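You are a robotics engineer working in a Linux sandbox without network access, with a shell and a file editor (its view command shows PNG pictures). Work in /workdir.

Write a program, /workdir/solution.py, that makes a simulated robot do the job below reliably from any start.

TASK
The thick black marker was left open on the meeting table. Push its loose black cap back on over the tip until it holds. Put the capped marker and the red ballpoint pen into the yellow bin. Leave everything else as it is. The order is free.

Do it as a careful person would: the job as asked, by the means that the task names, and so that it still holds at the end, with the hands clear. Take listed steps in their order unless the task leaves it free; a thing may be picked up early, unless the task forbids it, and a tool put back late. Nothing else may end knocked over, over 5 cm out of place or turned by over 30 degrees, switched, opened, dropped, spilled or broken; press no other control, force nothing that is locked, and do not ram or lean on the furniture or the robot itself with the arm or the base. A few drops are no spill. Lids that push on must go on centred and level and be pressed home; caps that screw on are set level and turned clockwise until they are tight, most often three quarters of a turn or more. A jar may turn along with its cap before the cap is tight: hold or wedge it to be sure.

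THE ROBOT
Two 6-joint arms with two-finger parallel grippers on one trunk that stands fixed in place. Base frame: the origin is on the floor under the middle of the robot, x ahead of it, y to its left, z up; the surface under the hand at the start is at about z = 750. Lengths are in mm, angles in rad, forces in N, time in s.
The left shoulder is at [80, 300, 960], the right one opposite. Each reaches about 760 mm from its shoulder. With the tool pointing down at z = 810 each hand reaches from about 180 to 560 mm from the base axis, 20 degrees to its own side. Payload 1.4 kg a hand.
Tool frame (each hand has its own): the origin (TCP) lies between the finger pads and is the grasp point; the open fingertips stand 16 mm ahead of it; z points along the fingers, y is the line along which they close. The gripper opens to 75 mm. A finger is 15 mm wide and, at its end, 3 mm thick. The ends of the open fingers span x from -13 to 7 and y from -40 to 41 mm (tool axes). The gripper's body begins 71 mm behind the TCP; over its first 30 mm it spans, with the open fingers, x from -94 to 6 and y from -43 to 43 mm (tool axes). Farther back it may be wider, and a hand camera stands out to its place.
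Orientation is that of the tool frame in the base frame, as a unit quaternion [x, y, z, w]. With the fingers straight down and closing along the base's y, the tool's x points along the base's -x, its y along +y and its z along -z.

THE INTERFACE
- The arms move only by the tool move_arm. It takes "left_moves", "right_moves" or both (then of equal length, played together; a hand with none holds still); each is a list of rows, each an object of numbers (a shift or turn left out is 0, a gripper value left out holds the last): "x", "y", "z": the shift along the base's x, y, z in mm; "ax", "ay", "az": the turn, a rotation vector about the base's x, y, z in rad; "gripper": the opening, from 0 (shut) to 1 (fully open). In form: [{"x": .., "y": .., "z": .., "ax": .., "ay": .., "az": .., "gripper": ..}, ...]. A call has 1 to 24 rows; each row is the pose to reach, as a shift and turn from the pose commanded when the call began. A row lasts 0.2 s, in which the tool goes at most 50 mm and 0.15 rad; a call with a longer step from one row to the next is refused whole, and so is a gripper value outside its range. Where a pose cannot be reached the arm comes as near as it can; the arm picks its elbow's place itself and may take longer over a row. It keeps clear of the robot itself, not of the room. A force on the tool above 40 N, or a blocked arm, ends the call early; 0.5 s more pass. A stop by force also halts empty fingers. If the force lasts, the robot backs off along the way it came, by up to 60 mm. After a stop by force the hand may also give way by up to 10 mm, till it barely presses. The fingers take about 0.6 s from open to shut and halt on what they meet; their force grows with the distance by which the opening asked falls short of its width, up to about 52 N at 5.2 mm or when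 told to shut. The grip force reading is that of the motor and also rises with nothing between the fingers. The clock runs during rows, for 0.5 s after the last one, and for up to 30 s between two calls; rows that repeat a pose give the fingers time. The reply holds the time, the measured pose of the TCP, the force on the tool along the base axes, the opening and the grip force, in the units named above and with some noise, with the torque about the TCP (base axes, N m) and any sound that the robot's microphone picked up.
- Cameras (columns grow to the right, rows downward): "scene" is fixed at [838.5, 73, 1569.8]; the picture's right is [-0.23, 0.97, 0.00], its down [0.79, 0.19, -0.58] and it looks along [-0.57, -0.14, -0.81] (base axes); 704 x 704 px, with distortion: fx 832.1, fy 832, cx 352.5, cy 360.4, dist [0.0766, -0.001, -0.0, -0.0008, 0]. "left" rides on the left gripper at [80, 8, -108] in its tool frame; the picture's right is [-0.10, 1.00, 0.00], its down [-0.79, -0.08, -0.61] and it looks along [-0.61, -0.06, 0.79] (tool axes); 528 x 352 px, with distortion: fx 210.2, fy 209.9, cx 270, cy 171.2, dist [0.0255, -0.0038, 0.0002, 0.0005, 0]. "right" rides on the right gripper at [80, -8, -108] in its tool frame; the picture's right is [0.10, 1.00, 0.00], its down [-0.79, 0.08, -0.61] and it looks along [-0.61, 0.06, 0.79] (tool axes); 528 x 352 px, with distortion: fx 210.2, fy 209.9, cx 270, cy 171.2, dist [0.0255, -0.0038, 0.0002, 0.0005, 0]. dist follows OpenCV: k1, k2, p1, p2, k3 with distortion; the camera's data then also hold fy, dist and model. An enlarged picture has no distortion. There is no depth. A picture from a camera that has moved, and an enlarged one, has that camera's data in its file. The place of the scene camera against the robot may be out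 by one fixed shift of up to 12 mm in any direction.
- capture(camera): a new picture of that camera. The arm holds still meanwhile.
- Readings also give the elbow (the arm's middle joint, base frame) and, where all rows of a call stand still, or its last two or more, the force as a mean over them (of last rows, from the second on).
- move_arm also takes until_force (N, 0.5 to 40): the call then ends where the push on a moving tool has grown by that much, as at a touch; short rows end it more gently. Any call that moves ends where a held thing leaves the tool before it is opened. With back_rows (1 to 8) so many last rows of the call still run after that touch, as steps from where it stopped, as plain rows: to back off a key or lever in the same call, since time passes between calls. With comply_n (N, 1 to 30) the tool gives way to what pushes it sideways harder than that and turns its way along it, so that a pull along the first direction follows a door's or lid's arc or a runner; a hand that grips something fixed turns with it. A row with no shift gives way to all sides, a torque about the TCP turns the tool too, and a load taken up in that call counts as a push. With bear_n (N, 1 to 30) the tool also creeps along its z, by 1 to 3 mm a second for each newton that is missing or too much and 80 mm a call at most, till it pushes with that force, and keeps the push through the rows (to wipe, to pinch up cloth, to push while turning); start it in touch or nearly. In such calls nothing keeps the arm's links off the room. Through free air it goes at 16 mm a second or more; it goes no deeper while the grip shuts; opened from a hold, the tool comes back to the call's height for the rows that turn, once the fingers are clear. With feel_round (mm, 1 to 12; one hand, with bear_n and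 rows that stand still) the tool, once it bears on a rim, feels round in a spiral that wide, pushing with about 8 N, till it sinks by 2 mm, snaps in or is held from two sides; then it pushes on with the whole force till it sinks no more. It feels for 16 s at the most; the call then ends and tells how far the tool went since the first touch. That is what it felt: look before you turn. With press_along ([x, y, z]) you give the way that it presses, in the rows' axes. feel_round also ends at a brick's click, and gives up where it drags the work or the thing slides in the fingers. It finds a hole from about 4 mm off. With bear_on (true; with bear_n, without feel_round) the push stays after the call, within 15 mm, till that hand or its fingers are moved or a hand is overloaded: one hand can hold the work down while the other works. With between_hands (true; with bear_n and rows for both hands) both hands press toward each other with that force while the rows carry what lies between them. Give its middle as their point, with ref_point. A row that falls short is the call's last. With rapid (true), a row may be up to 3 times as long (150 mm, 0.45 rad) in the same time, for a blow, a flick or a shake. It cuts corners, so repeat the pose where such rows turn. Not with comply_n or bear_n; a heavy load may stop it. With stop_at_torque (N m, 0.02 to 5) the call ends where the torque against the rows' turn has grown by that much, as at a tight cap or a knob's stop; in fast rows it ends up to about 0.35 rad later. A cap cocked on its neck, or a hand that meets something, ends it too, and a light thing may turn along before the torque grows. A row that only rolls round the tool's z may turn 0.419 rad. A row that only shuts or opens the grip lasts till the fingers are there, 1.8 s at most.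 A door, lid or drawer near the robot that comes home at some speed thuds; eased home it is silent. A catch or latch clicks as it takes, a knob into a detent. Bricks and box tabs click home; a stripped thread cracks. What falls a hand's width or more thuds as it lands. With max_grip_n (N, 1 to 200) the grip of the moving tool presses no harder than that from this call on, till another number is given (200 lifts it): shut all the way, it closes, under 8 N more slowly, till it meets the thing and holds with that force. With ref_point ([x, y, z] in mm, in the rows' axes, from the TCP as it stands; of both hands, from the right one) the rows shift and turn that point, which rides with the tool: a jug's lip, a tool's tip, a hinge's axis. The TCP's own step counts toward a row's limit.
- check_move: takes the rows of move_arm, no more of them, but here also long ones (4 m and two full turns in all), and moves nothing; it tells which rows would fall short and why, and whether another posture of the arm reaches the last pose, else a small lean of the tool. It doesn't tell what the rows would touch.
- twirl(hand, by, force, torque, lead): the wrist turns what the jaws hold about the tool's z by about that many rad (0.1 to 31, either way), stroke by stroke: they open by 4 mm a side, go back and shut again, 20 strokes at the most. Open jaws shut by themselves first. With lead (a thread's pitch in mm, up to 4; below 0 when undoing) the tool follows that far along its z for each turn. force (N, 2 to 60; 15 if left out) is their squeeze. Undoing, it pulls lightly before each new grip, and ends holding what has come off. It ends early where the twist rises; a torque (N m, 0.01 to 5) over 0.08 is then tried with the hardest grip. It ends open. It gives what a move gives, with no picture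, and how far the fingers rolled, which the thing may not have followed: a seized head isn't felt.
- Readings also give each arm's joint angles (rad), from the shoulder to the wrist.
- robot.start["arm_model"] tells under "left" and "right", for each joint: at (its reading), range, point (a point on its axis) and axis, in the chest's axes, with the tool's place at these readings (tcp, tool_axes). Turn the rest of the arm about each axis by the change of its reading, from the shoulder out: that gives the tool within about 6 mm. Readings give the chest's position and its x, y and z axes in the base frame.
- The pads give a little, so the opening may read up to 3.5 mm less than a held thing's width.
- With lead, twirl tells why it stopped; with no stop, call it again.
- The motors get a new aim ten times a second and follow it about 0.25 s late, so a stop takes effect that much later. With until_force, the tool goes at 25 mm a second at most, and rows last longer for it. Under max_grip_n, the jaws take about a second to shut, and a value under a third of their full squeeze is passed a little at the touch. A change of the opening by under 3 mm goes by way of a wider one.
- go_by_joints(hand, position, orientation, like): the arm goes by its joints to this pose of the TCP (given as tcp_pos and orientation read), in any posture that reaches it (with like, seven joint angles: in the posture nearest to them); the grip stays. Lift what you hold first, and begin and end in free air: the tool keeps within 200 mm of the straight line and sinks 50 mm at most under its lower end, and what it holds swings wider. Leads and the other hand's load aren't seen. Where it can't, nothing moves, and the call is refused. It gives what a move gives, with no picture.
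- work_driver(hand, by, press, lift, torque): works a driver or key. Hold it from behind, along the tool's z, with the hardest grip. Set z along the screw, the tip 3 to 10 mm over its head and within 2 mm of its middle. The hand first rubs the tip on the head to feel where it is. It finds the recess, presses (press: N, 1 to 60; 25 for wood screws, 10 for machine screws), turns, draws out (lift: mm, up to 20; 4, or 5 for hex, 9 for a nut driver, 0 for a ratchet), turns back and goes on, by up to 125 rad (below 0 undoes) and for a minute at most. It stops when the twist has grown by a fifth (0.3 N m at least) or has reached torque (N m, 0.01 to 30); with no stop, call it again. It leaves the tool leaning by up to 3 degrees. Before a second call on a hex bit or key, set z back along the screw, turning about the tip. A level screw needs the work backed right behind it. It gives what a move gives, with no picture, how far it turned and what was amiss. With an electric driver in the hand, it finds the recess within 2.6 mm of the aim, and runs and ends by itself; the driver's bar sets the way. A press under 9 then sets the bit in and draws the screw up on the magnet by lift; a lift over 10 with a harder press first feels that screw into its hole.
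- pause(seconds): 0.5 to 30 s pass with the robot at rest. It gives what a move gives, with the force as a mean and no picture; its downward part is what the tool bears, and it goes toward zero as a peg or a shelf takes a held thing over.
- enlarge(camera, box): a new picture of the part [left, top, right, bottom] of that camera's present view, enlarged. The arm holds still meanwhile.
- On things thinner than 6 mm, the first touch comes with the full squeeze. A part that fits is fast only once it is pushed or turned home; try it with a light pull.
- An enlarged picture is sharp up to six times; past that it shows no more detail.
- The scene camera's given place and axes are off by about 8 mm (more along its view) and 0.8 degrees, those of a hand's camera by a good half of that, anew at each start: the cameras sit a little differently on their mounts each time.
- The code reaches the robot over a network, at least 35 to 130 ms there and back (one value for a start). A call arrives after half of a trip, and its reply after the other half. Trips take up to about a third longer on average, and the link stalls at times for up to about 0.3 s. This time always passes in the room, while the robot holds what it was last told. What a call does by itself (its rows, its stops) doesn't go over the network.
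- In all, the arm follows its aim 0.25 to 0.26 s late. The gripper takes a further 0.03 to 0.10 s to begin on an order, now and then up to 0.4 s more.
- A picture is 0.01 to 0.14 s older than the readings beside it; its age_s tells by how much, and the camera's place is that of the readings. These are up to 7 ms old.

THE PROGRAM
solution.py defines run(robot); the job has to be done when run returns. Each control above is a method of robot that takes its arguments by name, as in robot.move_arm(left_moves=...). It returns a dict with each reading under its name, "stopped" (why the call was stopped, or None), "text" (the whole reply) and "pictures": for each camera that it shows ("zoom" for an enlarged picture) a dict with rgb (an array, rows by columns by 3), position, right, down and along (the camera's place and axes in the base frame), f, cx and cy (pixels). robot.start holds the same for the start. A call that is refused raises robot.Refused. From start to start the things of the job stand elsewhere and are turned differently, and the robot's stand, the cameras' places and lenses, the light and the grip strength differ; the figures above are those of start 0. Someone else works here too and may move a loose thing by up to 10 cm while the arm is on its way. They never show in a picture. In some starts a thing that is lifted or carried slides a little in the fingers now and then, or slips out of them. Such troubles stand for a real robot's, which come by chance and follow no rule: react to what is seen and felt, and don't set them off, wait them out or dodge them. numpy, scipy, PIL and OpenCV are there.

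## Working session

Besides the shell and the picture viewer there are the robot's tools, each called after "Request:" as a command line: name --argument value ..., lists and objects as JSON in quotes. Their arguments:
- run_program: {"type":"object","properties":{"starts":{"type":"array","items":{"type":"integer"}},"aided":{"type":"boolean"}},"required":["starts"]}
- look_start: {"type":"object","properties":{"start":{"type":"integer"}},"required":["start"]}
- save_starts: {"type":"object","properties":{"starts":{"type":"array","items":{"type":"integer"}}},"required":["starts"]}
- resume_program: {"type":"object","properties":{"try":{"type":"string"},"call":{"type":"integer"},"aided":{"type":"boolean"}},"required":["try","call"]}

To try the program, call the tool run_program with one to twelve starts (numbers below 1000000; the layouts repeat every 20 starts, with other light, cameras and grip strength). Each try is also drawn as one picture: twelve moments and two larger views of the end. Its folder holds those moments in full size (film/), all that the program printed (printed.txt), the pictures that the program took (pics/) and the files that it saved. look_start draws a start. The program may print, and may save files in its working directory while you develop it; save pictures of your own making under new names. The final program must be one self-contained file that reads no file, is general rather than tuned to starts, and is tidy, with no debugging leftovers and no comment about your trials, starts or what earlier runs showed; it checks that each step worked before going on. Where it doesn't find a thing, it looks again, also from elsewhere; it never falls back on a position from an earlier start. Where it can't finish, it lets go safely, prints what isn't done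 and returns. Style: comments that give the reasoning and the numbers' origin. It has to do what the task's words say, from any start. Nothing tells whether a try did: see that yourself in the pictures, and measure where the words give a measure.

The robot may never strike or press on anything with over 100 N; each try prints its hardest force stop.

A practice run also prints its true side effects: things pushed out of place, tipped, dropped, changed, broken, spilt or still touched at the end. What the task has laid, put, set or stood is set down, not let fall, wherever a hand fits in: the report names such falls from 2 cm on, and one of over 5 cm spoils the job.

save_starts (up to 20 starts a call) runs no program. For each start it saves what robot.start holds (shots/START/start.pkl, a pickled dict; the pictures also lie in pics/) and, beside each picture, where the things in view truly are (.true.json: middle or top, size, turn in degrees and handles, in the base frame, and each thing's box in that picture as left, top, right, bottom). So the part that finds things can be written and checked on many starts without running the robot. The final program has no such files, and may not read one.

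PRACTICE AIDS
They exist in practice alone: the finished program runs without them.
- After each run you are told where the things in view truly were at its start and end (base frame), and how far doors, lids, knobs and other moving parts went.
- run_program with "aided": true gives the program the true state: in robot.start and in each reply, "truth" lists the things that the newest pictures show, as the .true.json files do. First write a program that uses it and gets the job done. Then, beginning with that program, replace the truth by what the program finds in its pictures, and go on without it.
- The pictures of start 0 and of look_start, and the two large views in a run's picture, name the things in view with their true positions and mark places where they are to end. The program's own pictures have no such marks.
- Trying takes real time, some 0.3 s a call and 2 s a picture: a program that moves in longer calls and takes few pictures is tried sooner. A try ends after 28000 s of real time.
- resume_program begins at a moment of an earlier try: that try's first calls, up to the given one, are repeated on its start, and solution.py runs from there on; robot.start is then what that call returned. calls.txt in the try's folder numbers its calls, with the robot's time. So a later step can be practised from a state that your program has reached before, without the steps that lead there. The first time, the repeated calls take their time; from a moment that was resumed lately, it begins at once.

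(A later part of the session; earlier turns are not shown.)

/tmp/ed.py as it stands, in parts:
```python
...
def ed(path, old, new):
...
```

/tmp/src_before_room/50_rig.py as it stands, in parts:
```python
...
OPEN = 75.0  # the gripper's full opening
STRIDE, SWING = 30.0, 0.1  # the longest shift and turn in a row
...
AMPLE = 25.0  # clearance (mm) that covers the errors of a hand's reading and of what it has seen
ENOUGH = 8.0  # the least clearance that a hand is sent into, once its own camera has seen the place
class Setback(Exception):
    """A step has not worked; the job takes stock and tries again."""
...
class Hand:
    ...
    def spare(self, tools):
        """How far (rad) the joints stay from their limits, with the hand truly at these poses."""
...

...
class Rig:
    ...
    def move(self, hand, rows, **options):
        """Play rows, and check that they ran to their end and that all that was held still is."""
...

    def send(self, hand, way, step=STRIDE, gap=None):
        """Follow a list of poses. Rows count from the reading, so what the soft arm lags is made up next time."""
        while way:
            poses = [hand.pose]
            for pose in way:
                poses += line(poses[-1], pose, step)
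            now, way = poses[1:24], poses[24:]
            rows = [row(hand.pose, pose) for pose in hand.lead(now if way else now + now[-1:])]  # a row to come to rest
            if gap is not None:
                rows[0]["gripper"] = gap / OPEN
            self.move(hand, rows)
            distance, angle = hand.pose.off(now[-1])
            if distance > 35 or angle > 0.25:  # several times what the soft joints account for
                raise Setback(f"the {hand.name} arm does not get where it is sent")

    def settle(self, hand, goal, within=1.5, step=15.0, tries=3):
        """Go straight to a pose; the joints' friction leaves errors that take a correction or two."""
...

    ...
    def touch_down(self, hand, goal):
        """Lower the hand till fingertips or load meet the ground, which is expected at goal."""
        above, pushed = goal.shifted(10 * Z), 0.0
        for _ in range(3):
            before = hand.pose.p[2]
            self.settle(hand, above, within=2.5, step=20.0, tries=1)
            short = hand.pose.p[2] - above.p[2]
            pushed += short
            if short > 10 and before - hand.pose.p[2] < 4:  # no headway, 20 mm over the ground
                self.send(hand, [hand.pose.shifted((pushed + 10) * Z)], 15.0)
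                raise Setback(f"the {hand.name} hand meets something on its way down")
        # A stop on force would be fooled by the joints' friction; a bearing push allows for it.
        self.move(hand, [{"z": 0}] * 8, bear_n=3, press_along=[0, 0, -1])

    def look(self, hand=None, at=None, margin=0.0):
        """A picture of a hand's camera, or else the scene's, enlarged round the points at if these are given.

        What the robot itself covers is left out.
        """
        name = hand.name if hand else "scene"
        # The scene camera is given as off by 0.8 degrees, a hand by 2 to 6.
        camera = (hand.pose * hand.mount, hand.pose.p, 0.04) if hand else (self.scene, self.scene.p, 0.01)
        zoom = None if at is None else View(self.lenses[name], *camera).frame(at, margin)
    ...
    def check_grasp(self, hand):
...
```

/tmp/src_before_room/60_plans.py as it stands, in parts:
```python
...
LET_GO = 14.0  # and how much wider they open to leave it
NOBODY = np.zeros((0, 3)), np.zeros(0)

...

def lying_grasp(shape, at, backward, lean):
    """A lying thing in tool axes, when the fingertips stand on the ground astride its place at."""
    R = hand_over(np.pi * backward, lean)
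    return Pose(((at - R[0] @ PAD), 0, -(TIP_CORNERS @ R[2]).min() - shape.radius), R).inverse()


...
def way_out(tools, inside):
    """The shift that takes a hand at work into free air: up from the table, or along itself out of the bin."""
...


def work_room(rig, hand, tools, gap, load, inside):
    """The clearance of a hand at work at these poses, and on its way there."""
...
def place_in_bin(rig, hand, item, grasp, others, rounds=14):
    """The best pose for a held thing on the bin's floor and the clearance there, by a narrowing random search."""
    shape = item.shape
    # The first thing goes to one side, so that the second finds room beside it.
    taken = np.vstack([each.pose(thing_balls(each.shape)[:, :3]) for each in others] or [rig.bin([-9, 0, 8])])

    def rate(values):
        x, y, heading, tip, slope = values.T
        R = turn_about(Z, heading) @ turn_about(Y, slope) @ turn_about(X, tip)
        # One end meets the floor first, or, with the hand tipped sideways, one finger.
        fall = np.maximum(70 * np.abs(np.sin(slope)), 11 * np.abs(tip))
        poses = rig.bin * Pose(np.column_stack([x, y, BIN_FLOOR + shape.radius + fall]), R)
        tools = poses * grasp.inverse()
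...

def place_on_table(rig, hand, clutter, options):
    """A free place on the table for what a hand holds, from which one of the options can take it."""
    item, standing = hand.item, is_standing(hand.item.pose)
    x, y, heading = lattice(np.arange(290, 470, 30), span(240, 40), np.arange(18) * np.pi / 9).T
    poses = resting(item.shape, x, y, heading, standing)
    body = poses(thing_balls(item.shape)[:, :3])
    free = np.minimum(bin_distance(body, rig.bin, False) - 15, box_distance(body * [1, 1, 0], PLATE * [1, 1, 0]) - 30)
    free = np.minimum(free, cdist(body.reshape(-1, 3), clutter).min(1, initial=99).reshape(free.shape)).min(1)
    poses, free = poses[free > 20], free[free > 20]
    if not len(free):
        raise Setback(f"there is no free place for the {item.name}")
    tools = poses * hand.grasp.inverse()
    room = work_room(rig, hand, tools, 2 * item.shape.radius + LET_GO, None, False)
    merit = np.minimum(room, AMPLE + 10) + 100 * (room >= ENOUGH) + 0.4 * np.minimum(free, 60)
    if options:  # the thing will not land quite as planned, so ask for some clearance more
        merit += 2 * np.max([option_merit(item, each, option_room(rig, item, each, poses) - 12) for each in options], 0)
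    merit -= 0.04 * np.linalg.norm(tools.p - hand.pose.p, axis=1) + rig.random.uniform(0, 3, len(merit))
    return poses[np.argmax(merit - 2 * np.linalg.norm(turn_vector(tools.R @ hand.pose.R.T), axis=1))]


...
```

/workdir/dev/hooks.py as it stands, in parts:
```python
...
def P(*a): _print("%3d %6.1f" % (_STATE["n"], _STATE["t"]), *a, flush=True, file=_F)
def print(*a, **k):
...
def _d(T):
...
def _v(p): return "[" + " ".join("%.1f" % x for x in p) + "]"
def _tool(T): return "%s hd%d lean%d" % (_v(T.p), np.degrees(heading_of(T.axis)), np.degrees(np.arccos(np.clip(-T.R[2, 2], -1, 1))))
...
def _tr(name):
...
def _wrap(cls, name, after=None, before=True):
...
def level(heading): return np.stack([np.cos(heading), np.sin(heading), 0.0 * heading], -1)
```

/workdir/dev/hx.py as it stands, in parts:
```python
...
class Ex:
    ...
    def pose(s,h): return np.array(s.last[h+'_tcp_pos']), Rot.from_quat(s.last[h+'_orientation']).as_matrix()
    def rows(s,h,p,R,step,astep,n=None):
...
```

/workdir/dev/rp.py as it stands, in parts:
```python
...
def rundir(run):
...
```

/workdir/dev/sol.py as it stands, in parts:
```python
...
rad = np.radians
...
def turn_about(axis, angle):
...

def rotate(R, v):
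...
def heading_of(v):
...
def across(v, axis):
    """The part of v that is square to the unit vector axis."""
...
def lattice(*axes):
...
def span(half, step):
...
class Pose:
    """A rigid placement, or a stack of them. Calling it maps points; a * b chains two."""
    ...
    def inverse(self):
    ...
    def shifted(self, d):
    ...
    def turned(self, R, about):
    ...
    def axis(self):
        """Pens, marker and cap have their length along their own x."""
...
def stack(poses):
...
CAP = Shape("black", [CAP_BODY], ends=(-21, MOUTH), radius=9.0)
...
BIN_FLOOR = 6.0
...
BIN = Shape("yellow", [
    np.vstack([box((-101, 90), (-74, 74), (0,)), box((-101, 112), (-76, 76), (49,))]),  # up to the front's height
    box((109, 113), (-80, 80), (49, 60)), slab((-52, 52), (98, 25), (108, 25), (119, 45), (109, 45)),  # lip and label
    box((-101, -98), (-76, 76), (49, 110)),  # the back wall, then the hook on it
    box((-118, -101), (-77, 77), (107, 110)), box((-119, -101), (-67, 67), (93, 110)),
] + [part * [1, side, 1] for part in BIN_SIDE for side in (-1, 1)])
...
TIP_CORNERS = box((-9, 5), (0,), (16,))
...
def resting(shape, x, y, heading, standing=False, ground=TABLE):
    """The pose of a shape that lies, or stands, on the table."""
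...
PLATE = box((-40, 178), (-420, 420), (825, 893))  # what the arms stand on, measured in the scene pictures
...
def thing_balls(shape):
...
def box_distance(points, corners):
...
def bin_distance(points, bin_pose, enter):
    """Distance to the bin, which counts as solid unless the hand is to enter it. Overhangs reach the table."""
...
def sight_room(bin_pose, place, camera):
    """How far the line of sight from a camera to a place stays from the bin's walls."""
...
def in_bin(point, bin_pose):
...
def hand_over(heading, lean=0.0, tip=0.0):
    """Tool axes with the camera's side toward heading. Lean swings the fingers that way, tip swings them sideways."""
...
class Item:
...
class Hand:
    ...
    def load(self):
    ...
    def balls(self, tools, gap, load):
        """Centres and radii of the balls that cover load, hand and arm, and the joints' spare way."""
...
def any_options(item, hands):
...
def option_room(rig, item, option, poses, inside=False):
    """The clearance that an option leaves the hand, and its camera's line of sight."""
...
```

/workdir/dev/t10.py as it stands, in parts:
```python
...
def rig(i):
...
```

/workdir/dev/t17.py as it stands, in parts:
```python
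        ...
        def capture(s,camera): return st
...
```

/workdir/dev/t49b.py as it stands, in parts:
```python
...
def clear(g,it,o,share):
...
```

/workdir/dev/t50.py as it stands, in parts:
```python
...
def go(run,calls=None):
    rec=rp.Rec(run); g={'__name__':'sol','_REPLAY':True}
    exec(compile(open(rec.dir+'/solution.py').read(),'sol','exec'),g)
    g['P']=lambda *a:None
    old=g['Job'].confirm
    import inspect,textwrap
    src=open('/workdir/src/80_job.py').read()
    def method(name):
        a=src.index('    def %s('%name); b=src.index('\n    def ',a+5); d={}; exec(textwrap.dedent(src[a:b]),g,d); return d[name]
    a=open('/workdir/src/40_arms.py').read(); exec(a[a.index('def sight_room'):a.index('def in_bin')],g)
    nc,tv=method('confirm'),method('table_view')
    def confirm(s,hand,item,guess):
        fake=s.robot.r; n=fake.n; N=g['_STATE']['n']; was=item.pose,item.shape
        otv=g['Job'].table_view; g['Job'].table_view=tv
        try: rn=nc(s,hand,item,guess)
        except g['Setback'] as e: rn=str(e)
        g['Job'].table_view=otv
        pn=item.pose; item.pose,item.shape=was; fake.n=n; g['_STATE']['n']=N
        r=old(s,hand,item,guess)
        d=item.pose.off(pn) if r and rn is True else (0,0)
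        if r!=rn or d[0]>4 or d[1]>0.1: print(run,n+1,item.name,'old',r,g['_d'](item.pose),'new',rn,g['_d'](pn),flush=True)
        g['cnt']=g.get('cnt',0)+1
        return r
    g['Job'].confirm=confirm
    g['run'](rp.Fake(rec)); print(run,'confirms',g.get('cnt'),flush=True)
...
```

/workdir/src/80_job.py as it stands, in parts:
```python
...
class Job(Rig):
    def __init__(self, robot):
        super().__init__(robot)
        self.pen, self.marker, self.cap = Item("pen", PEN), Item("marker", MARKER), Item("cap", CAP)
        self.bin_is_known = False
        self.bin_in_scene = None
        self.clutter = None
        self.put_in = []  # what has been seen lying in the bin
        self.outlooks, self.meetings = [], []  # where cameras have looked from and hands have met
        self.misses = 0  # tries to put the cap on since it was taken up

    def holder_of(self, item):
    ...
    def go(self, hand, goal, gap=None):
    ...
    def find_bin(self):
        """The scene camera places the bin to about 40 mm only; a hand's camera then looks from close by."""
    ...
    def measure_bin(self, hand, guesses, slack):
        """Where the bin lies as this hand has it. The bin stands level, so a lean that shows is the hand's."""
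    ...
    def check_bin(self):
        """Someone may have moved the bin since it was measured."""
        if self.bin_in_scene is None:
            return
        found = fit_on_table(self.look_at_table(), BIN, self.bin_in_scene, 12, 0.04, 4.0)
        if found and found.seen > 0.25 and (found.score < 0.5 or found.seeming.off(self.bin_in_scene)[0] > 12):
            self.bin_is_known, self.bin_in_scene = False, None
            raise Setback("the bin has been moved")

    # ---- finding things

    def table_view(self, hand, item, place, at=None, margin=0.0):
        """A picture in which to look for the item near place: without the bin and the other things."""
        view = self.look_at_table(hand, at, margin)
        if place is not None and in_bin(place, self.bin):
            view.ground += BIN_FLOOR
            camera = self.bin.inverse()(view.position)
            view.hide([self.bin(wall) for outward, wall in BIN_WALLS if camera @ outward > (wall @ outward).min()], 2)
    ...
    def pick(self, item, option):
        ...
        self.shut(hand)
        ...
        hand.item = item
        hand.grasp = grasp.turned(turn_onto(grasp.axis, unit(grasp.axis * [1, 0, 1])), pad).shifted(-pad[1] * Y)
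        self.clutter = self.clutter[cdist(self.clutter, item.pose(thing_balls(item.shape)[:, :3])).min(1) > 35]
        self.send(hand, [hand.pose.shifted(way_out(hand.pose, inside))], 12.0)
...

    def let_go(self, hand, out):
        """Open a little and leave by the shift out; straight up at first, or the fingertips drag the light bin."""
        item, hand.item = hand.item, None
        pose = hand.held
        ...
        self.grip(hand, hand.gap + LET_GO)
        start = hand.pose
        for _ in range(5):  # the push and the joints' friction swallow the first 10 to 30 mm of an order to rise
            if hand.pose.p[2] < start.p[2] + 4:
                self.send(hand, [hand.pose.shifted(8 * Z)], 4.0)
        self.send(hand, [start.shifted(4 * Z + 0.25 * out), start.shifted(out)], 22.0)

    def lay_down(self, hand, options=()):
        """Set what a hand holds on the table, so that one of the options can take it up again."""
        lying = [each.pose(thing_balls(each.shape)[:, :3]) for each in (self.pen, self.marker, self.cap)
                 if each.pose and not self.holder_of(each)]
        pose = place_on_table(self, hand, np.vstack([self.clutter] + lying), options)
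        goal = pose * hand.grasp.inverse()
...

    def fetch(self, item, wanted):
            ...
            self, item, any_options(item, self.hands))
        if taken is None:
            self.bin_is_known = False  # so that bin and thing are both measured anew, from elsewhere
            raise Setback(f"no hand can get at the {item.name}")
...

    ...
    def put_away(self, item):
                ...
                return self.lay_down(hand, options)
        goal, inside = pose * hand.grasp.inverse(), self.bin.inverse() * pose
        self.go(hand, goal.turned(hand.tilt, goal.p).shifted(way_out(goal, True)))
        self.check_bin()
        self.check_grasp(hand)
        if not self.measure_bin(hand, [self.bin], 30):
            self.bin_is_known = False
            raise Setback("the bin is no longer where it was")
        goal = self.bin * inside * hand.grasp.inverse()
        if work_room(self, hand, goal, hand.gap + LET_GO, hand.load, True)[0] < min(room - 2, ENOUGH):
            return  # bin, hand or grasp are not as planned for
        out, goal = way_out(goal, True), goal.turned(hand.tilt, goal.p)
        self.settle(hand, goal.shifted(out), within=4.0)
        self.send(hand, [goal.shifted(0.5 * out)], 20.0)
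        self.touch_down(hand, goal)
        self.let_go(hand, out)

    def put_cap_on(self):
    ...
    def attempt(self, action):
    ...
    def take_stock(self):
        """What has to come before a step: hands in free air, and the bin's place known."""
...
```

```bash
cd /workdir/dev && cat t10.py | head -30; cat t49.py; cat > t51.py <<'EOF'
from t10 import *
g,th=rig(17)
g.bin=resting(BIN,445,48,rad(-173))
it=Item('cap',CAP); it.pose=resting(CAP,301,0,0,True)
def parts(o):
    tool=it.pose*o.grasp.inverse(); h=o.hand; out=[]
    T=stack([tool,tool.shifted(55*Z)])
    c,r,sp=h.balls(T,44,None)
    out.append((box_distance(c,PLATE)-r)[:,:-8].min()); out.append((bin_distance(c,g.bin,True)-r).min()); out.append(100*sp.min())
    out.append(sight_room(g.bin,it.pose.p,(tool*h.mount).p))
    return tool,np.round(out)
ops=any_options(it,g.hands)
R=[(option_room(g,it,o,it.pose)[0],o) for o in ops]
R.sort(key=lambda x:-x[0])
for r,o in R[:25]:
    t,p=parts(o); print(o.hand.name,'hd%4d lean%3d'%(np.degrees(heading_of(t.axis)),np.degrees(np.arcsin(o.grasp.axis[0]))),'room %.0f'%r,'plate,bin,joint,sight',p)
EOF
python t51.py
```

```text
from dv import *
import time
class R: pass
def rig(i):
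    r=R(); r.start=pickle.load(open(f'../shots/{i}/start.pkl','rb')); g=Rig(r); th={}
    for c in('scene','left','right'):
        for t in json.load(open(f'../shots/{i}/pics/000_{c}.true.json'))['things']:
            if t['centre'][1]<500: th[t['name']]=t
    g.bin=resting(BIN,*th['parts bin']['centre'][:2],rad(th['parts bin']['yaw']))
    return g,th
if __name__=='__main__':
  none=(np.zeros((0,3)),np.zeros(0))
  for i in range(20):
    g,th=rig(i); m=th['permanent marker']['centre']; c=th['marker cap']['centre']; out=[]
    for h in g.hands:
        for lean in (15,20,25):
            Rm=hand_over(rad(-66),rad(lean)); T=Pose(np.array(m)+15*level(rad(-66))+Z*10,Rm)
            out.append('%4d/%4d'%(g.room(h,T,45,low=True,other=none),100*h.arm.solve(T)[1]))
        out.append('|')
    for h in g.hands:
        for lean in (0,-15,-25):
            hs=rad(np.arange(145,216,5.)); T=Pose(np.array(c)+Z*13,hand_over(hs,rad(lean)+0*hs)); r=g.room(h,T,45,low=True,other=none)
            out.append('%3d@%3d'%(r.max(),np.degrees(hs[r.argmax()])))
        out.append('|')
    print(i,m[:2],' '.join(out))
"""cap close to a displaced bin: what do tipped grasps gain?"""
from t10 import *
import sys
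rng=np.random.default_rng(int(sys.argv[1]))
def sg(lean,tip,roll):
    axis=turn(lean*Y)@turn(-tip*X)@Z
    return pose_along(np.array([PAD[0],0,5.])+8.5*np.array([0,axis[1],1]),axis,Y)*Pose(R=turn(roll*X))
def clear(g,it,o,share):
    tool=it.pose*o.grasp.inverse(); tool=tool.shifted(share*way_out(tool,False))
    cam=(tool*o.hand.mount).p; P=it.pose.p
    beam=P+np.linspace(0.02,0.98,49)[:,None]*(cam-P)
    return bin_distance(beam,g.bin,False).min()
for i in (0,1,3,7,10,11,15,17)[int(sys.argv[1])::2]:
    g,th=rig(i); b0=g.bin
    it=Item('cap',CAP); it.pose=resting(CAP,*th['marker cap']['centre'][:2],0,True)
    k=0
    for _ in range(2000):
        a=rng.uniform(np.pi/2,3*np.pi/2); d=rng.uniform(50,100)
        g.bin=b0.shifted(d*level(a))
        dd=(bin_distance(it.pose(thing_balls(it.shape)[:,:3]),g.bin,False)-9).min()
        if not 12<dd<45: continue
        k+=1; out=[]
        for tips,leans in (((0,),(0,10,20,30)),((0,),(-30,-15,0,10,20,30,45,60)),((-15,0,15),(0,10,20,30)),((-25,-15,0,15,25),(0,10,20,30))):
            ops=[Option(h,sg(rad(l),rad(t),r),0) for h in g.hands for l in leans for t in tips for r in np.arange(24)*np.pi/12]
            rooms=np.array([option_room(g,it,o,it.pose)[0] for o in ops])
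            cl=np.array([clear(g,it,o,1) if r>0 else -99 for o,r in zip(ops,rooms)])
            out.append('%3d /%3d'%(rooms.max(),np.where(cl>8,rooms,-9).max()))
        print(i,'d%3d'%dd,' | '.join(out),flush=True)
        if k>=5: break
right hd -14 lean  0 room 9 plate,bin,joint,sight [22. 12. 18.  9.]
right hd-135 lean 29 room 8 plate,bin,joint,sight [10.  8. 82. 43.]
right hd -30 lean  0 room 8 plate,bin,joint,sight [23.  8. 45. 13.]
left hd  44 lean  0 room 7 plate,bin,joint,sight [29.  7. 63. 10.]
left hd  44 lean-14 room 7 plate,bin,joint,sight [12.  7. 55. 24.]
left hd  30 lean  0 room 7 plate,bin,joint,sight [23. 12. 45.  7.]
left hd  14 lean  0 room 6 plate,bin,joint,sight [22. 17. 18.  6.]
right hd-120 lean 45 room 5 plate,bin,joint,sight [34.  5. 54. 40.]
left hd  59 lean-29 room 5 plate,bin,joint,sight [21.  5. 22. 30.]
left hd 135 lean 29 room 5 plate,bin,joint,sight [10.  5. 82. 39.]
right hd -45 lean-14 room 4 plate,bin,joint,sight [12.  4. 55. 28.]
right hd-120 lean 29 room 4 plate,bin,joint,sight [41.  4. 82. 40.]
left hd  59 lean-14 room 4 plate,bin,joint,sight [29.  4. 43. 26.]
left hd 120 lean 45 room 3 plate,bin,joint,sight [34.  3. 54. 35.]
right hd-105 lean 45 room 3 plate,bin,joint,sight [56.  3. 60. 36.]
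right hd -60 lean-29 room 3 plate,bin,joint,sight [21.  3. 22. 31.]
right hd -30 lean-14 room 3 plate,bin,joint,sight [ 3.  8. 57. 26.]
left hd  30 lean-14 room 3 plate,bin,joint,sight [ 3. 12. 57. 22.]
left hd 120 lean 29 room 3 plate,bin,joint,sight [41.  3. 82. 35.]
right hd-105 lean 29 room 3 plate,bin,joint,sight [60.  3. 85. 36.]
right hd -45 lean  0 room 2 plate,bin,joint,sight [29.  2. 63. 20.]
left hd  59 lean  0 room 2 plate,bin,joint,sight [41.  2. 60. 15.]
right hd -60 lean-14 room 2 plate,bin,joint,sight [29.  2. 43. 29.]
right hd-150 lean 14 room 2 plate,bin,joint,sight [ 5.  2. 92. 43.]
left hd  44 lean-29 room 1 plate,bin,joint,sight [ 1.  8. 44. 30.]
```

```bash
cd /workdir && cp -r src /tmp/src_run030 && python - <<'EOF'
import sys; sys.path.insert(0,'/tmp')
from ed import ed
ed('50_rig.py', '''    def send(self, hand, way, step=STRIDE, gap=None):''', '''    def send(self, hand, way, step=STRIDE, gap=None, **options):''')
ed('50_rig.py', '''                rows[0]["gripper"] = gap / OPEN
            self.move(hand, rows)
''', '''                rows[0]["gripper"] = gap / OPEN
            self.move(hand, rows, **options)
''')
ed('50_rig.py', '''        self.move(hand, [{"z": 0}] * 8, bear_n=3, press_along=[0, 0, -1])
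''', '''        self.move(hand, [{"z": 0}] * 8, bear_n=3, press_along=[0, 0, -1])

    def lift_off(self, hand, out):
        """Leave the ground by the shift out; straight up at first, or the fingertips drag the light bin."""
        start = hand.pose
        for _ in range(5):  # the push and the joints' friction swallow the first 10 to 30 mm of an order to rise
            if hand.pose.p[2] < start.p[2] + 4:
                self.send(hand, [hand.pose.shifted(8 * Z)], 4.0)
        self.send(hand, [start.shifted(4 * Z + 0.25 * out), start.shifted(out)], 22.0)
''')
ed('80_job.py', '''        """Open a little and leave by the shift out; straight up at first, or the fingertips drag the light bin."""
''', '''        """Open a little and leave by the shift out."""
''')
ed('80_job.py', '''        start = hand.pose
        for _ in range(5):  # the push and the joints' friction swallow the first 10 to 30 mm of an order to rise
            if hand.pose.p[2] < start.p[2] + 4:
                self.send(hand, [hand.pose.shifted(8 * Z)], 4.0)
        self.send(hand, [start.shifted(4 * Z + 0.25 * out), start.shifted(out)], 22.0)
''', '''        self.lift_off(hand, out)
''')
ed('80_job.py', '''        goal, inside = pose * hand.grasp.inverse(), self.bin.inverse() * pose
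        self.go(hand, goal.turned(hand.tilt, goal.p).shifted(way_out(goal, True)))
        self.check_bin()
        self.check_grasp(hand)
        if not self.measure_bin(hand, [self.bin], 30):
            self.bin_is_known = False
            raise Setback("the bin is no longer where it was")
        goal = self.bin * inside * hand.grasp.inverse()
        if work_room(self, hand, goal, hand.gap + LET_GO, hand.load, True)[0] < min(room - 2, ENOUGH):
            return  # bin, hand or grasp are not as planned for
        out, goal = way_out(goal, True), goal.turned(hand.tilt, goal.p)
        self.settle(hand, goal.shifted(out), within=4.0)
        self.send(hand, [goal.shifted(0.5 * out)], 20.0)
        self.touch_down(hand, goal)
        self.let_go(hand, out)
''', '''        inside = self.bin.inverse() * pose
        self.go_over_bin(hand, pose * hand.grasp.inverse())
        goal = self.bin * inside * hand.grasp.inverse()
        if work_room(self, hand, goal, hand.gap + LET_GO, hand.load, True)[0] < min(room - 2, ENOUGH):
            return  # bin, hand or grasp are not as planned for
        self.go_into_bin(hand, goal)
        self.let_go(hand, way_out(goal, True))
''')
ed('80_job.py', '''    # ---- finding things
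''', '''    def go_over_bin(self, hand, goal, gap=None):
        """Go to where the way to a goal in the bin begins, and measure the bin from there."""
        self.go(hand, goal.turned(hand.tilt, goal.p).shifted(way_out(goal, True)), gap)
        self.check_bin()
        if hand.item:
            self.check_grasp(hand)
        if not self.measure_bin(hand, [self.bin], 30):
            self.bin_is_known = False
            raise Setback("the bin is no longer where it was")

    def go_into_bin(self, hand, goal):
        out, goal = way_out(goal, True), goal.turned(hand.tilt, goal.p)
        self.settle(hand, goal.shifted(out), within=4.0)
        self.send(hand, [goal.shifted(0.5 * out)], 20.0)
        self.touch_down(hand, goal)

    def draw_bin_from(self, item):
        """Make room at a thing that the bin has been put too close to: fingertips on its floor slide it away."""
        shift = way_for_bin(self.bin, item, self.clutter)
        hand, goal = footing_in_bin(self, shift, self.put_in)
        if hand.item:
            return self.lay_down(hand)
        inside = self.bin.inverse() * goal
        self.go_over_bin(hand, goal, LET_GO)
        self.go_into_bin(hand, self.bin * inside)
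        self.bin_is_drawn, self.bin_is_known, self.bin_in_scene = True, False, None
        start = hand.pose.p
        for _ in range(3):  # friction holds the soft arm back
            left = shift - across(hand.pose.p - start, Z)
            if np.linalg.norm(left) > 5:
                self.send(hand, [hand.pose.shifted(left)], 5.0, bear_n=5, press_along=[0, 0, -1])
        self.bin = self.bin.shifted(shift)
        self.lift_off(hand, way_out(goal, True))
        item.failed.clear()
        self.find_bin()

    # ---- finding things
''')
ed('80_job.py', '''        self.bin_is_known = False
        self.bin_in_scene = None
''', '''        self.bin_is_known = self.bin_is_drawn = False
        self.bin_in_scene = None
''')
ed('80_job.py', '''        if taken is None:
            self.bin_is_known = False''', '''        # The hand is 86 mm wide, so a bin that is farther off than 60 mm is not what hinders it.
        crowded = bin_distance(body_of(item), self.bin, False).min() < 60 and not in_bin(item.pose.p, self.bin)
        if crowded and (taken is None or len(item.failed) > 1) and not self.bin_is_drawn:
            return self.draw_bin_from(item)
        if taken is None:
            self.bin_is_known = False''')
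ed('60_plans.py', '''def place_on_table(''', '''def way_for_bin(bin_pose, item, clutter):
    """The shift that takes the bin farthest from a thing without bringing it against another."""
    others = clutter[bin_distance(clutter, bin_pose, False) > 10]

    def merit(shift):
        there = bin_pose.shifted(shift)
        return bin_distance(body_of(item), there, False).min() + bin_distance(others, there, False).min(initial=5)

    return max(rotate(turn_about(Z, np.arange(24) * np.pi / 12), DRAW * X), key=merit)


def footing_in_bin(rig, shift, others):
    """A hand, and a pose with its fingertips on the bin's floor from which it can go on by shift."""
    x, y, heading, lean = lattice(span(60, 15), span(45, 15), np.arange(24) * np.pi / 12, rad(span(30, 15))).T
    R = hand_over(heading, lean)
    tools = rig.bin * Pose(np.column_stack([x, y, BIN_FLOOR - (R[:, 2] @ TIP_CORNERS.T).min(1)]), R)
    tips = tools(TIP_CORNERS.mean(0))
    apart = np.min([cdist(tips, body_of(each)).min(1) - 20 for each in others] + [AMPLE + 0 * x], 0)
    astray = np.linalg.norm((tips - rig.bin.p - shift)[:, :2], axis=1)  # drawn ahead of its middle, it runs straight
    best = []
    for hand in rig.hands:
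        room = np.min([work_room(rig, hand, tools, LET_GO, None, True), 100 * hand.spare(tools.shifted(shift)), apart], 0)
        merit = np.where(room < ENOUGH, -np.inf, room - 0.15 * astray - 10 * bool(hand.item))
        best.append((merit.max(), hand, tools[merit.argmax()]))
    merit, hand, pose = max(best, key=lambda each: each[0])
    if merit == -np.inf:
        raise Setback("no hand can draw the bin aside")
    return hand, pose


def place_on_table(''')
ed('60_plans.py', '''NOBODY = ''', '''DRAW = 30.0  # how far the bin is slid if it has to be, once at the most; the job allows 50 mm
NOBODY = ''')
ed('60_plans.py', '''def lying_grasp(''', '''def body_of(item):
    """Points along a thing where it was last seen."""
    return item.pose(thing_balls(item.shape)[:, :3])


def lying_grasp(''')
ed('60_plans.py', '''[each.pose(thing_balls(each.shape)[:, :3]) for each in others]''', '''[body_of(each) for each in others]''')
ed('80_job.py', '''cdist(self.clutter, item.pose(thing_balls(item.shape)[:, :3]))''', '''cdist(self.clutter, body_of(item))''')
ed('80_job.py', '''        lying = [each.pose(thing_balls(each.shape)[:, :3]) for each in (self.pen, self.marker, self.cap)
                 if each.pose and not self.holder_of(each)]
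''', '''        lying = [body_of(each) for each in (self.pen, self.marker, self.cap) if each.pose and not self.holder_of(each)]
''')
EOF
python dev/lint.py
cat >> dev/hooks.py <<'EOF'
_wrap(Job, "draw_bin_from", lambda s, r, it: _d(s.bin) + " " + _tr("parts bin"))
_wrap(Rig, "lift_off", lambda s, r, h, o: _tool(h.pose))
_wfb = way_for_bin
def way_for_bin(*a):
    r = _wfb(*a); P("   way_for_bin", _v(r)); return r
EOF
cat > dev/e10.py <<'EOF'
def _experiment(robot):
    job = Job(robot)
    rnd = np.random.default_rng(int(abs(robot.start["pictures"]["scene"]["position"][0]) * 10))
    while not job.attempt(job.find_bin): pass
    global way_for_bin
    def tb():
        robot.capture(camera="scene"); t = _STATE["truth"]["parts bin"]; return np.r_[t["centre"], t["yaw"]]
    a = rnd.uniform(0, 6.28)
    for k in range(3):
        d = DRAW * level(np.array(a + k * 2.1)); way_for_bin = lambda *_: d
        b = tb(); job.attempt(lambda: job.draw_bin_from(job.cap)); job.take_stock(); e = tb()
        print("ASKED", d.round(), "GOT", (e - b).round())
EOF
bash dev/build.sh dev dev/e10.py
```

```text
unused def run
```

Request:
run_program --starts '[17,19,10,16]' --aided true

```text
start 17: the program ran to its end; ended at 139 s after 79 calls; force stops 0; side effects: none; picture: runs/031_start17/film.png
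truly, at the start (base frame, mm): permanent marker middle [319.0, 202.0, 758.0], turned -97.0 degrees; parts bin middle [509.0, 26.0, 805.0], turned -174.0 degrees; ballpoint pen middle [374.0, -137.0, 755.0], turned -70.0 degrees; pencil middle [460.0, 269.0, 754.0], turned -85.0 degrees; red pen button middle [308.0, -162.0, 755.0], slid to -0.0 (shut 0.0, open 5.0); marker cap middle [301.0, 0.0, 771.0], turned -90.0 degrees; usb charger middle [704.0, 55.0, 685.0], turned -90.0 degrees; cable box lid middle [706.0, 0.0, 748.0], turned to -0.0 degrees (shut 0.0, open 105.0)
truly, at the end (base frame, mm): permanent marker middle [319.0, 202.0, 758.0], turned -97.0 degrees; parts bin middle [489.0, 38.0, 805.0], turned -177.0 degrees; ballpoint pen middle [374.0, -137.0, 755.0], turned -70.0 degrees; pencil middle [460.0, 269.0, 754.0], turned -85.0 degrees; red pen button middle [308.0, -162.0, 755.0], slid to -0.0 (shut 0.0, open 5.0); marker cap middle [301.0, 0.0, 771.0], turned -90.0 degrees; usb charger middle [704.0, 55.0, 685.0], turned -90.0 degrees; cable box lid middle [706.0, 0.0, 748.0], turned to -0.0 degrees (shut 0.0, open 105.0)
truly, parts that move: red pen button slides from 0 (shut) to 5 (open) mm: -0 at the start, -0 to -0 on the way, -0 at the end; cable box lid turns from 0 (shut) to 105 (open) degrees: -0 at the start, -0 to -0 on the way, -0 at the end
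25 ASKED [28.  9.  0.] GOT [24.  3.  0.  0.]
53 ASKED [-23.  20.   0.] GOT [-42.  36.   0.  -3.]
79 ASKED [ -6. -29.   0.] GOT [ -2. -27.   0.   0.]

start 19: the program ran to its end; ended at 141 s after 78 calls; force stops 0; side effects: none; picture: runs/031_start19/film.png
truly, at the start (base frame, mm): permanent marker middle [319.0, 202.0, 758.0], turned -97.0 degrees; parts bin middle [492.0, 53.0, 805.0], turned -86.0 degrees; ballpoint pen middle [374.0, -137.0, 755.0], turned -70.0 degrees; pencil middle [460.0, 269.0, 754.0], turned -85.0 degrees; red pen button middle [308.0, -162.0, 755.0], slid to -0.0 (shut 0.0, open 5.0); marker cap middle [301.0, 0.0, 771.0], turned -90.0 degrees; cable box lid middle [706.0, 0.0, 748.0], turned to -0.0 degrees (shut 0.0, open 105.0)
truly, at the end (base frame, mm): permanent marker middle [319.0, 202.0, 758.0], turned -97.0 degrees; parts bin middle [468.0, 42.0, 805.0], turned -89.0 degrees; ballpoint pen middle [374.0, -137.0, 755.0], turned -70.0 degrees; pencil middle [460.0, 269.0, 754.0], turned -85.0 degrees; red pen button middle [308.0, -162.0, 755.0], slid to -0.0 (shut 0.0, open 5.0); marker cap middle [301.0, 0.0, 771.0], turned -90.0 degrees; usb charger middle [704.0, 55.0, 685.0], turned -90.0 degrees
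truly, parts that move: red pen button slides from 0 (shut) to 5 (open) mm: -0 at the start, -0 to -0 on the way, -0 at the end; cable box lid turns from 0 (shut) to 105 (open) degrees: -0 at the start, -0 to -0 on the way, -0 at the end
33 ASKED [ -7. -29.   0.] GOT [-13. -40.   0.  -3.]
53 ASKED [29.  9.  0.] GOT [19. 11.  0.  2.]
78 ASKED [-22.  20.   0.] GOT [-30.  18.   0.  -2.]

start 10: the program ran to its end; ended at 150 s after 81 calls; force stops 0; side effects: none; picture: runs/031_start10/film.png
truly, at the start (base frame, mm): permanent marker middle [369.0, 202.0, 758.0], turned -97.0 degrees; parts bin middle [557.0, -6.0, 805.0], turned -4.0 degrees; ballpoint pen middle [424.0, -137.0, 755.0], turned -70.0 degrees; pencil middle [510.0, 269.0, 754.0], turned -85.0 degrees; red pen button middle [358.0, -162.0, 755.0], slid to -0.0 (shut 0.0, open 5.0); marker cap middle [351.0, 0.0, 771.0], turned -90.0 degrees
truly, at the end (base frame, mm): permanent marker middle [369.0, 202.0, 758.0], turned -97.0 degrees; parts bin middle [534.0, -17.0, 805.0], turned -3.0 degrees; ballpoint pen middle [424.0, -137.0, 755.0], turned -70.0 degrees; pencil middle [510.0, 269.0, 754.0], turned -85.0 degrees; red pen button middle [358.0, -162.0, 755.0], slid to -0.0 (shut 0.0, open 5.0); marker cap middle [351.0, 0.0, 771.0], turned -90.0 degrees
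truly, parts that move: red pen button slides from 0 (shut) to 5 (open) mm: -0 at the start, -0 to -0 on the way, -0 at the end; cable box lid turns from 0 (shut) to 105 (open) degrees: -0 at the start, -0 to -0 on the way, -0 at the end
33 ASKED [-29.  -8.   0.] GOT [-52. -14.   0.   2.]
57 ASKED [ 21. -21.   0.] GOT [ 20. -20.   0.   0.]
81 ASKED [ 8. 29.  0.] GOT [ 9. 23.  0. -1.]

start 16: the program ran to its end; ended at 174 s after 88 calls; force stops 0; side effects: none; picture: runs/031_start16/film.png
truly, at the start (base frame, mm): permanent marker middle [419.0, 102.0, 758.0], turned -97.0 degrees; parts bin middle [576.0, -56.0, 805.0], turned -85.0 degrees; ballpoint pen middle [474.0, -237.0, 755.0], turned -70.0 degrees; red pen button middle [408.0, -262.0, 755.0], slid to -0.0 (shut 0.0, open 5.0); marker cap middle [401.0, -100.0, 771.0], turned -90.0 degrees; pencil middle [560.0, 169.0, 754.0], turned -85.0 degrees; ballpoint pen middle [670.0, 595.0, 755.0], turned 169.0 degrees
truly, at the end (base frame, mm): permanent marker middle [419.0, 102.0, 758.0], turned -97.0 degrees; parts bin middle [494.0, -113.0, 805.0], turned -88.0 degrees; ballpoint pen middle [474.0, -237.0, 755.0], turned -70.0 degrees; red pen button middle [408.0, -262.0, 755.0], slid to -0.0 (shut 0.0, open 5.0); marker cap middle [385.0, -103.0, 771.0], turned -91.0 degrees; pencil middle [560.0, 169.0, 754.0], turned -85.0 degrees; ballpoint pen middle [670.0, 595.0, 755.0], turned 169.0 degrees
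truly, parts that move: red pen button slides from 0 (shut) to 5 (open) mm: -0 at the start, -0 to -0 on the way, -0 at the end; cable box lid turns from 0 (shut) to 105 (open) degrees: -0 at the start, -0 to -0 on the way, -0 at the end
7 Setback: the bin has been moved.
39 ASKED [-5. 30.  0.] GOT [-10.  31.   0.   0.]
66 ASKED [-23. -19.   0.] GOT [-40. -27.   0.  -4.]
88 ASKED [ 28. -10.   0.] GOT [22. -3.  0.  1.]
```

```bash
cd /workdir/dev && cat > t52.py <<'EOF'
import sys,pickle,numpy as np
from rp import *
run=sys.argv[1]; a,b=int(sys.argv[2]),int(sys.argv[3])
log=pickle.load(open(rundir(run)+'/rec.pkl','rb'))
for n in range(a,b+1):
    name,kw,r=log[n]
    h='left' if 'left_moves' in kw else 'right' if 'right_moves' in kw else None
    tb=[t for t in r.get('truth') or [] if t['name']=='parts bin']
    s=''
    if h:
        L=kw[h+'_moves'][-1]
        s='%s rows %d last [%5.1f %5.1f %5.1f] %s -> %s F %s'%(h,len(kw[h+'_moves']),L.get('x',0),L.get('y',0),L.get('z',0),'bear' if 'bear_n' in kw else '    ',r[h+'_tcp_pos'],r[h+'_contact_force'])
    print(n,name,s,tb[0]['centre'] if tb else '')
EOF
python t52.py 031_start17 30 53; echo; python t52.py 031_start10 8 33
```

```text
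30 move_arm left rows 2 last [ -4.5   5.9 -16.8]      -> [414.9, 21.1, 904.4] F [0.8, -0.3, 2.5] [533.0, 29.0, 805.0]
31 move_arm left rows 5 last [ 41.2   2.5 -66.1]      -> [452.5, 24.2, 833.6] F [-2.0, 0.0, -0.1] [533.0, 29.0, 805.0]
32 move_arm left rows 5 last [ 42.2   1.9 -52.2]      -> [495.2, 26.4, 783.7] F [-1.1, 0.1, 0.4] [533.0, 29.0, 805.0]
33 move_arm left rows 2 last [ -5.0   2.6  -6.7]      -> [494.1, 26.9, 780.5] F [-0.2, -0.7, 1.6] [533.0, 29.0, 805.0]
34 move_arm left rows 2 last [ -3.5   1.7  -2.6]      -> [490.6, 28.4, 777.1] F [-0.8, 0.0, 1.3] [533.0, 29.0, 805.0]
35 move_arm left rows 8 last [  0.0   0.0   0.0] bear -> [490.8, 28.4, 771.4] F [-1.8, 0.5, 5.9] [533.0, 29.0, 805.0]
36 move_arm left rows 8 last [-20.0  18.7   8.8] bear -> [489.2, 30.4, 770.1] F [2.1, -3.8, 8.4] [533.0, 29.0, 805.0]
37 move_arm left rows 7 last [-20.9  17.8  -0.0] bear -> [487.6, 32.0, 768.1] F [1.5, -3.7, 8.4] [533.0, 29.0, 805.0]
38 move_arm left rows 7 last [-19.3  16.2   0.0] bear -> [479.1, 41.9, 766.6] F [2.1, -2.9, 7.2] [528.0, 36.0, 805.0]
39 move_arm left rows 3 last [ -1.5   1.1   7.4]      -> [473.8, 47.1, 767.1] F [2.0, -3.3, 6.3] [523.0, 41.0, 805.0]
40 move_arm left rows 3 last [  1.1  -0.8   9.0]      -> [466.7, 53.2, 768.0] F [1.9, -3.0, 4.3] [515.0, 48.0, 805.0]
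41 move_arm left rows 3 last [  1.3  -0.9   9.2]      -> [460.6, 58.6, 769.0] F [0.9, -2.3, 4.1] [508.0, 54.0, 805.0]
42 move_arm left rows 3 last [  1.4  -1.0   9.3]      -> [452.5, 66.1, 769.8] F [2.0, -0.8, 1.6] [499.0, 60.0, 805.0]
43 move_arm left rows 3 last [  0.3  -0.2   8.3]      -> [445.2, 71.3, 770.2] F [1.4, -0.5, 0.7] [492.0, 65.0, 805.0]
44 move_arm left rows 10 last [-44.7 -38.2 131.1]      -> [384.4, 45.4, 886.8] F [1.0, 1.0, -2.4] [491.0, 65.0, 805.0]
45 move_arm left rows 12 last [  7.1 256.0  -9.7]      -> [394.0, 298.4, 888.1] F [1.7, -1.1, 1.5] [491.0, 65.0, 805.0]
46 capture  [491.0, 65.0, 805.0]
47 move_arm left rows 23 last [ 16.3 -216.8  37.8]      -> [408.6, 84.0, 923.9] F [-1.6, 2.7, 0.1] [491.0, 65.0, 805.0]
48 move_arm left rows 8 last [-32.7 -89.7  15.5]      -> [376.9, -5.3, 939.1] F [-1.7, 4.6, -1.0] [491.0, 65.0, 805.0]
49 capture  [491.0, 65.0, 805.0]
50 move_arm left rows 23 last [ 27.9 262.6 -48.0]      -> [404.6, 255.2, 886.7] F [4.4, -1.8, -1.1] [491.0, 65.0, 805.0]
51 move_arm left rows 8 last [-10.4  45.4   0.6]      -> [395.0, 300.4, 888.2] F [3.0, -1.0, -0.3] [491.0, 65.0, 805.0]
52 capture  [491.0, 65.0, 805.0]
53 capture  [491.0, 65.0, 805.0]

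8 capture  [557.0, -6.0, 805.0]
9 move_arm right rows 19 last [ 94.9 231.1  19.1]      -> [493.2, -68.5, 908.8] F [-6.5, -4.3, -1.3] [557.0, -6.0, 805.0]
10 capture  [557.0, -6.0, 805.0]
11 capture  [557.0, -6.0, 805.0]
12 move_arm right rows 3 last [  7.3  15.4  -3.6]      -> [501.9, -54.4, 903.6] F [-7.5, -3.7, -0.6] [557.0, -6.0, 805.0]
13 move_arm right rows 5 last [  3.2  19.5 -69.8]      -> [504.8, -34.8, 837.1] F [-0.8, -0.9, -0.2] [557.0, -6.0, 805.0]
14 move_arm right rows 4 last [  5.9  19.2 -54.2]      -> [510.2, -15.1, 779.4] F [-7.7, -4.4, 0.2] [557.0, -6.0, 805.0]
15 move_arm right rows 2 last [ -1.7  -0.1   9.6]      -> [507.3, -16.7, 776.2] F [7.8, 4.0, 0.0] [557.0, -6.0, 805.0]
16 move_arm right rows 2 last [  0.5   0.8   4.7]      -> [509.0, -15.1, 787.6] F [5.4, 3.2, -0.9] [557.0, -6.0, 805.0]
17 move_arm right rows 8 last [  0.0   0.0   0.0] bear -> [511.6, -12.5, 775.1] F [1.9, 0.7, 1.8] [557.0, -6.0, 805.0]
18 move_arm right rows 8 last [-29.4  -8.4  -0.5] bear -> [508.8, -12.8, 774.4] F [-0.7, -0.9, 7.0] [557.0, -6.0, 805.0]
19 move_arm right rows 7 last [-26.2  -7.3   0.0] bear -> [497.6, -12.7, 774.2] F [6.1, 1.5, 8.3] [549.0, -5.0, 805.0]
20 move_arm right rows 5 last [-15.0  -7.4   0.0] bear -> [485.0, -15.0, 774.0] F [5.5, 0.9, 7.7] [537.0, -5.0, 805.0]
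21 move_arm right rows 3 last [ -0.8  -0.5   9.0]      -> [480.5, -16.3, 774.4] F [4.0, 1.8, 4.2] [534.0, -6.0, 805.0]
22 move_arm right rows 3 last [  2.0   1.4  10.0]      -> [470.2, -20.4, 774.7] F [3.5, 0.8, 4.7] [522.0, -11.0, 805.0]
23 move_arm right rows 3 last [  0.7   0.5   8.7]      -> [461.2, -24.7, 775.0] F [2.4, 0.3, 2.2] [512.0, -15.0, 805.0]
24 move_arm right rows 3 last [  0.0  -0.0   8.0]      -> [453.4, -29.1, 775.3] F [2.0, -0.1, 0.4] [508.0, -18.0, 805.0]
25 move_arm right rows 3 last [  0.0   0.0   8.0]      -> [445.8, -34.1, 775.5] F [1.5, 0.4, -1.8] [505.0, -20.0, 805.0]
26 move_arm right rows 9 last [ 36.0 -18.0 133.6]      -> [472.3, -52.4, 903.2] F [0.4, 2.3, -1.3] [505.0, -20.0, 805.0]
27 move_arm right rows 23 last [-78.4 -247.2 -29.8]      -> [398.4, -296.4, 888.6] F [0.2, 0.6, 2.6] [505.0, -20.0, 805.0]
28 capture  [505.0, -20.0, 805.0]
29 move_arm right rows 21 last [100.4 152.3  79.6]      -> [496.0, -150.8, 963.2] F [-5.2, -0.1, -1.4] [505.0, -20.0, 805.0]
30 capture  [505.0, -20.0, 805.0]
31 move_arm right rows 21 last [-98.6 -151.7 -75.9]      -> [398.6, -296.8, 883.6] F [2.2, 1.5, 0.5] [505.0, -20.0, 805.0]
32 capture  [505.0, -20.0, 805.0]
33 capture  [505.0, -20.0, 805.0]
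```

```bash
cd /workdir && python - <<'EOF'
import sys; sys.path.insert(0,'/tmp')
from ed import ed
ed('80_job.py', '''        start = hand.pose.p
        for _ in range(3):  # friction holds the soft arm back
            left = shift - across(hand.pose.p - start, Z)
            if np.linalg.norm(left) > 5:
                self.send(hand, [hand.pose.shifted(left)], 5.0, bear_n=5, press_along=[0, 0, -1])
''', '''        # One order only: what friction holds back now, the soft arm makes up as it rises, and the bin goes along.
        self.send(hand, [hand.pose.shifted(shift)], 5.0)
''')
ed('50_rig.py', '''    def send(self, hand, way, step=STRIDE, gap=None, **options):''', '''    def send(self, hand, way, step=STRIDE, gap=None):''')
ed('50_rig.py', '''            self.move(hand, rows, **options)
''', '''            self.move(hand, rows)
''')
EOF
sed -i 's/for k in range(3):/for k in range(4):/; s/a + k \* 2.1/a + (0, 3.14, 1.57, 4.71)[k]/' dev/e10.py; bash dev/build.sh dev dev/e10.py
```

```text
(no output)
```

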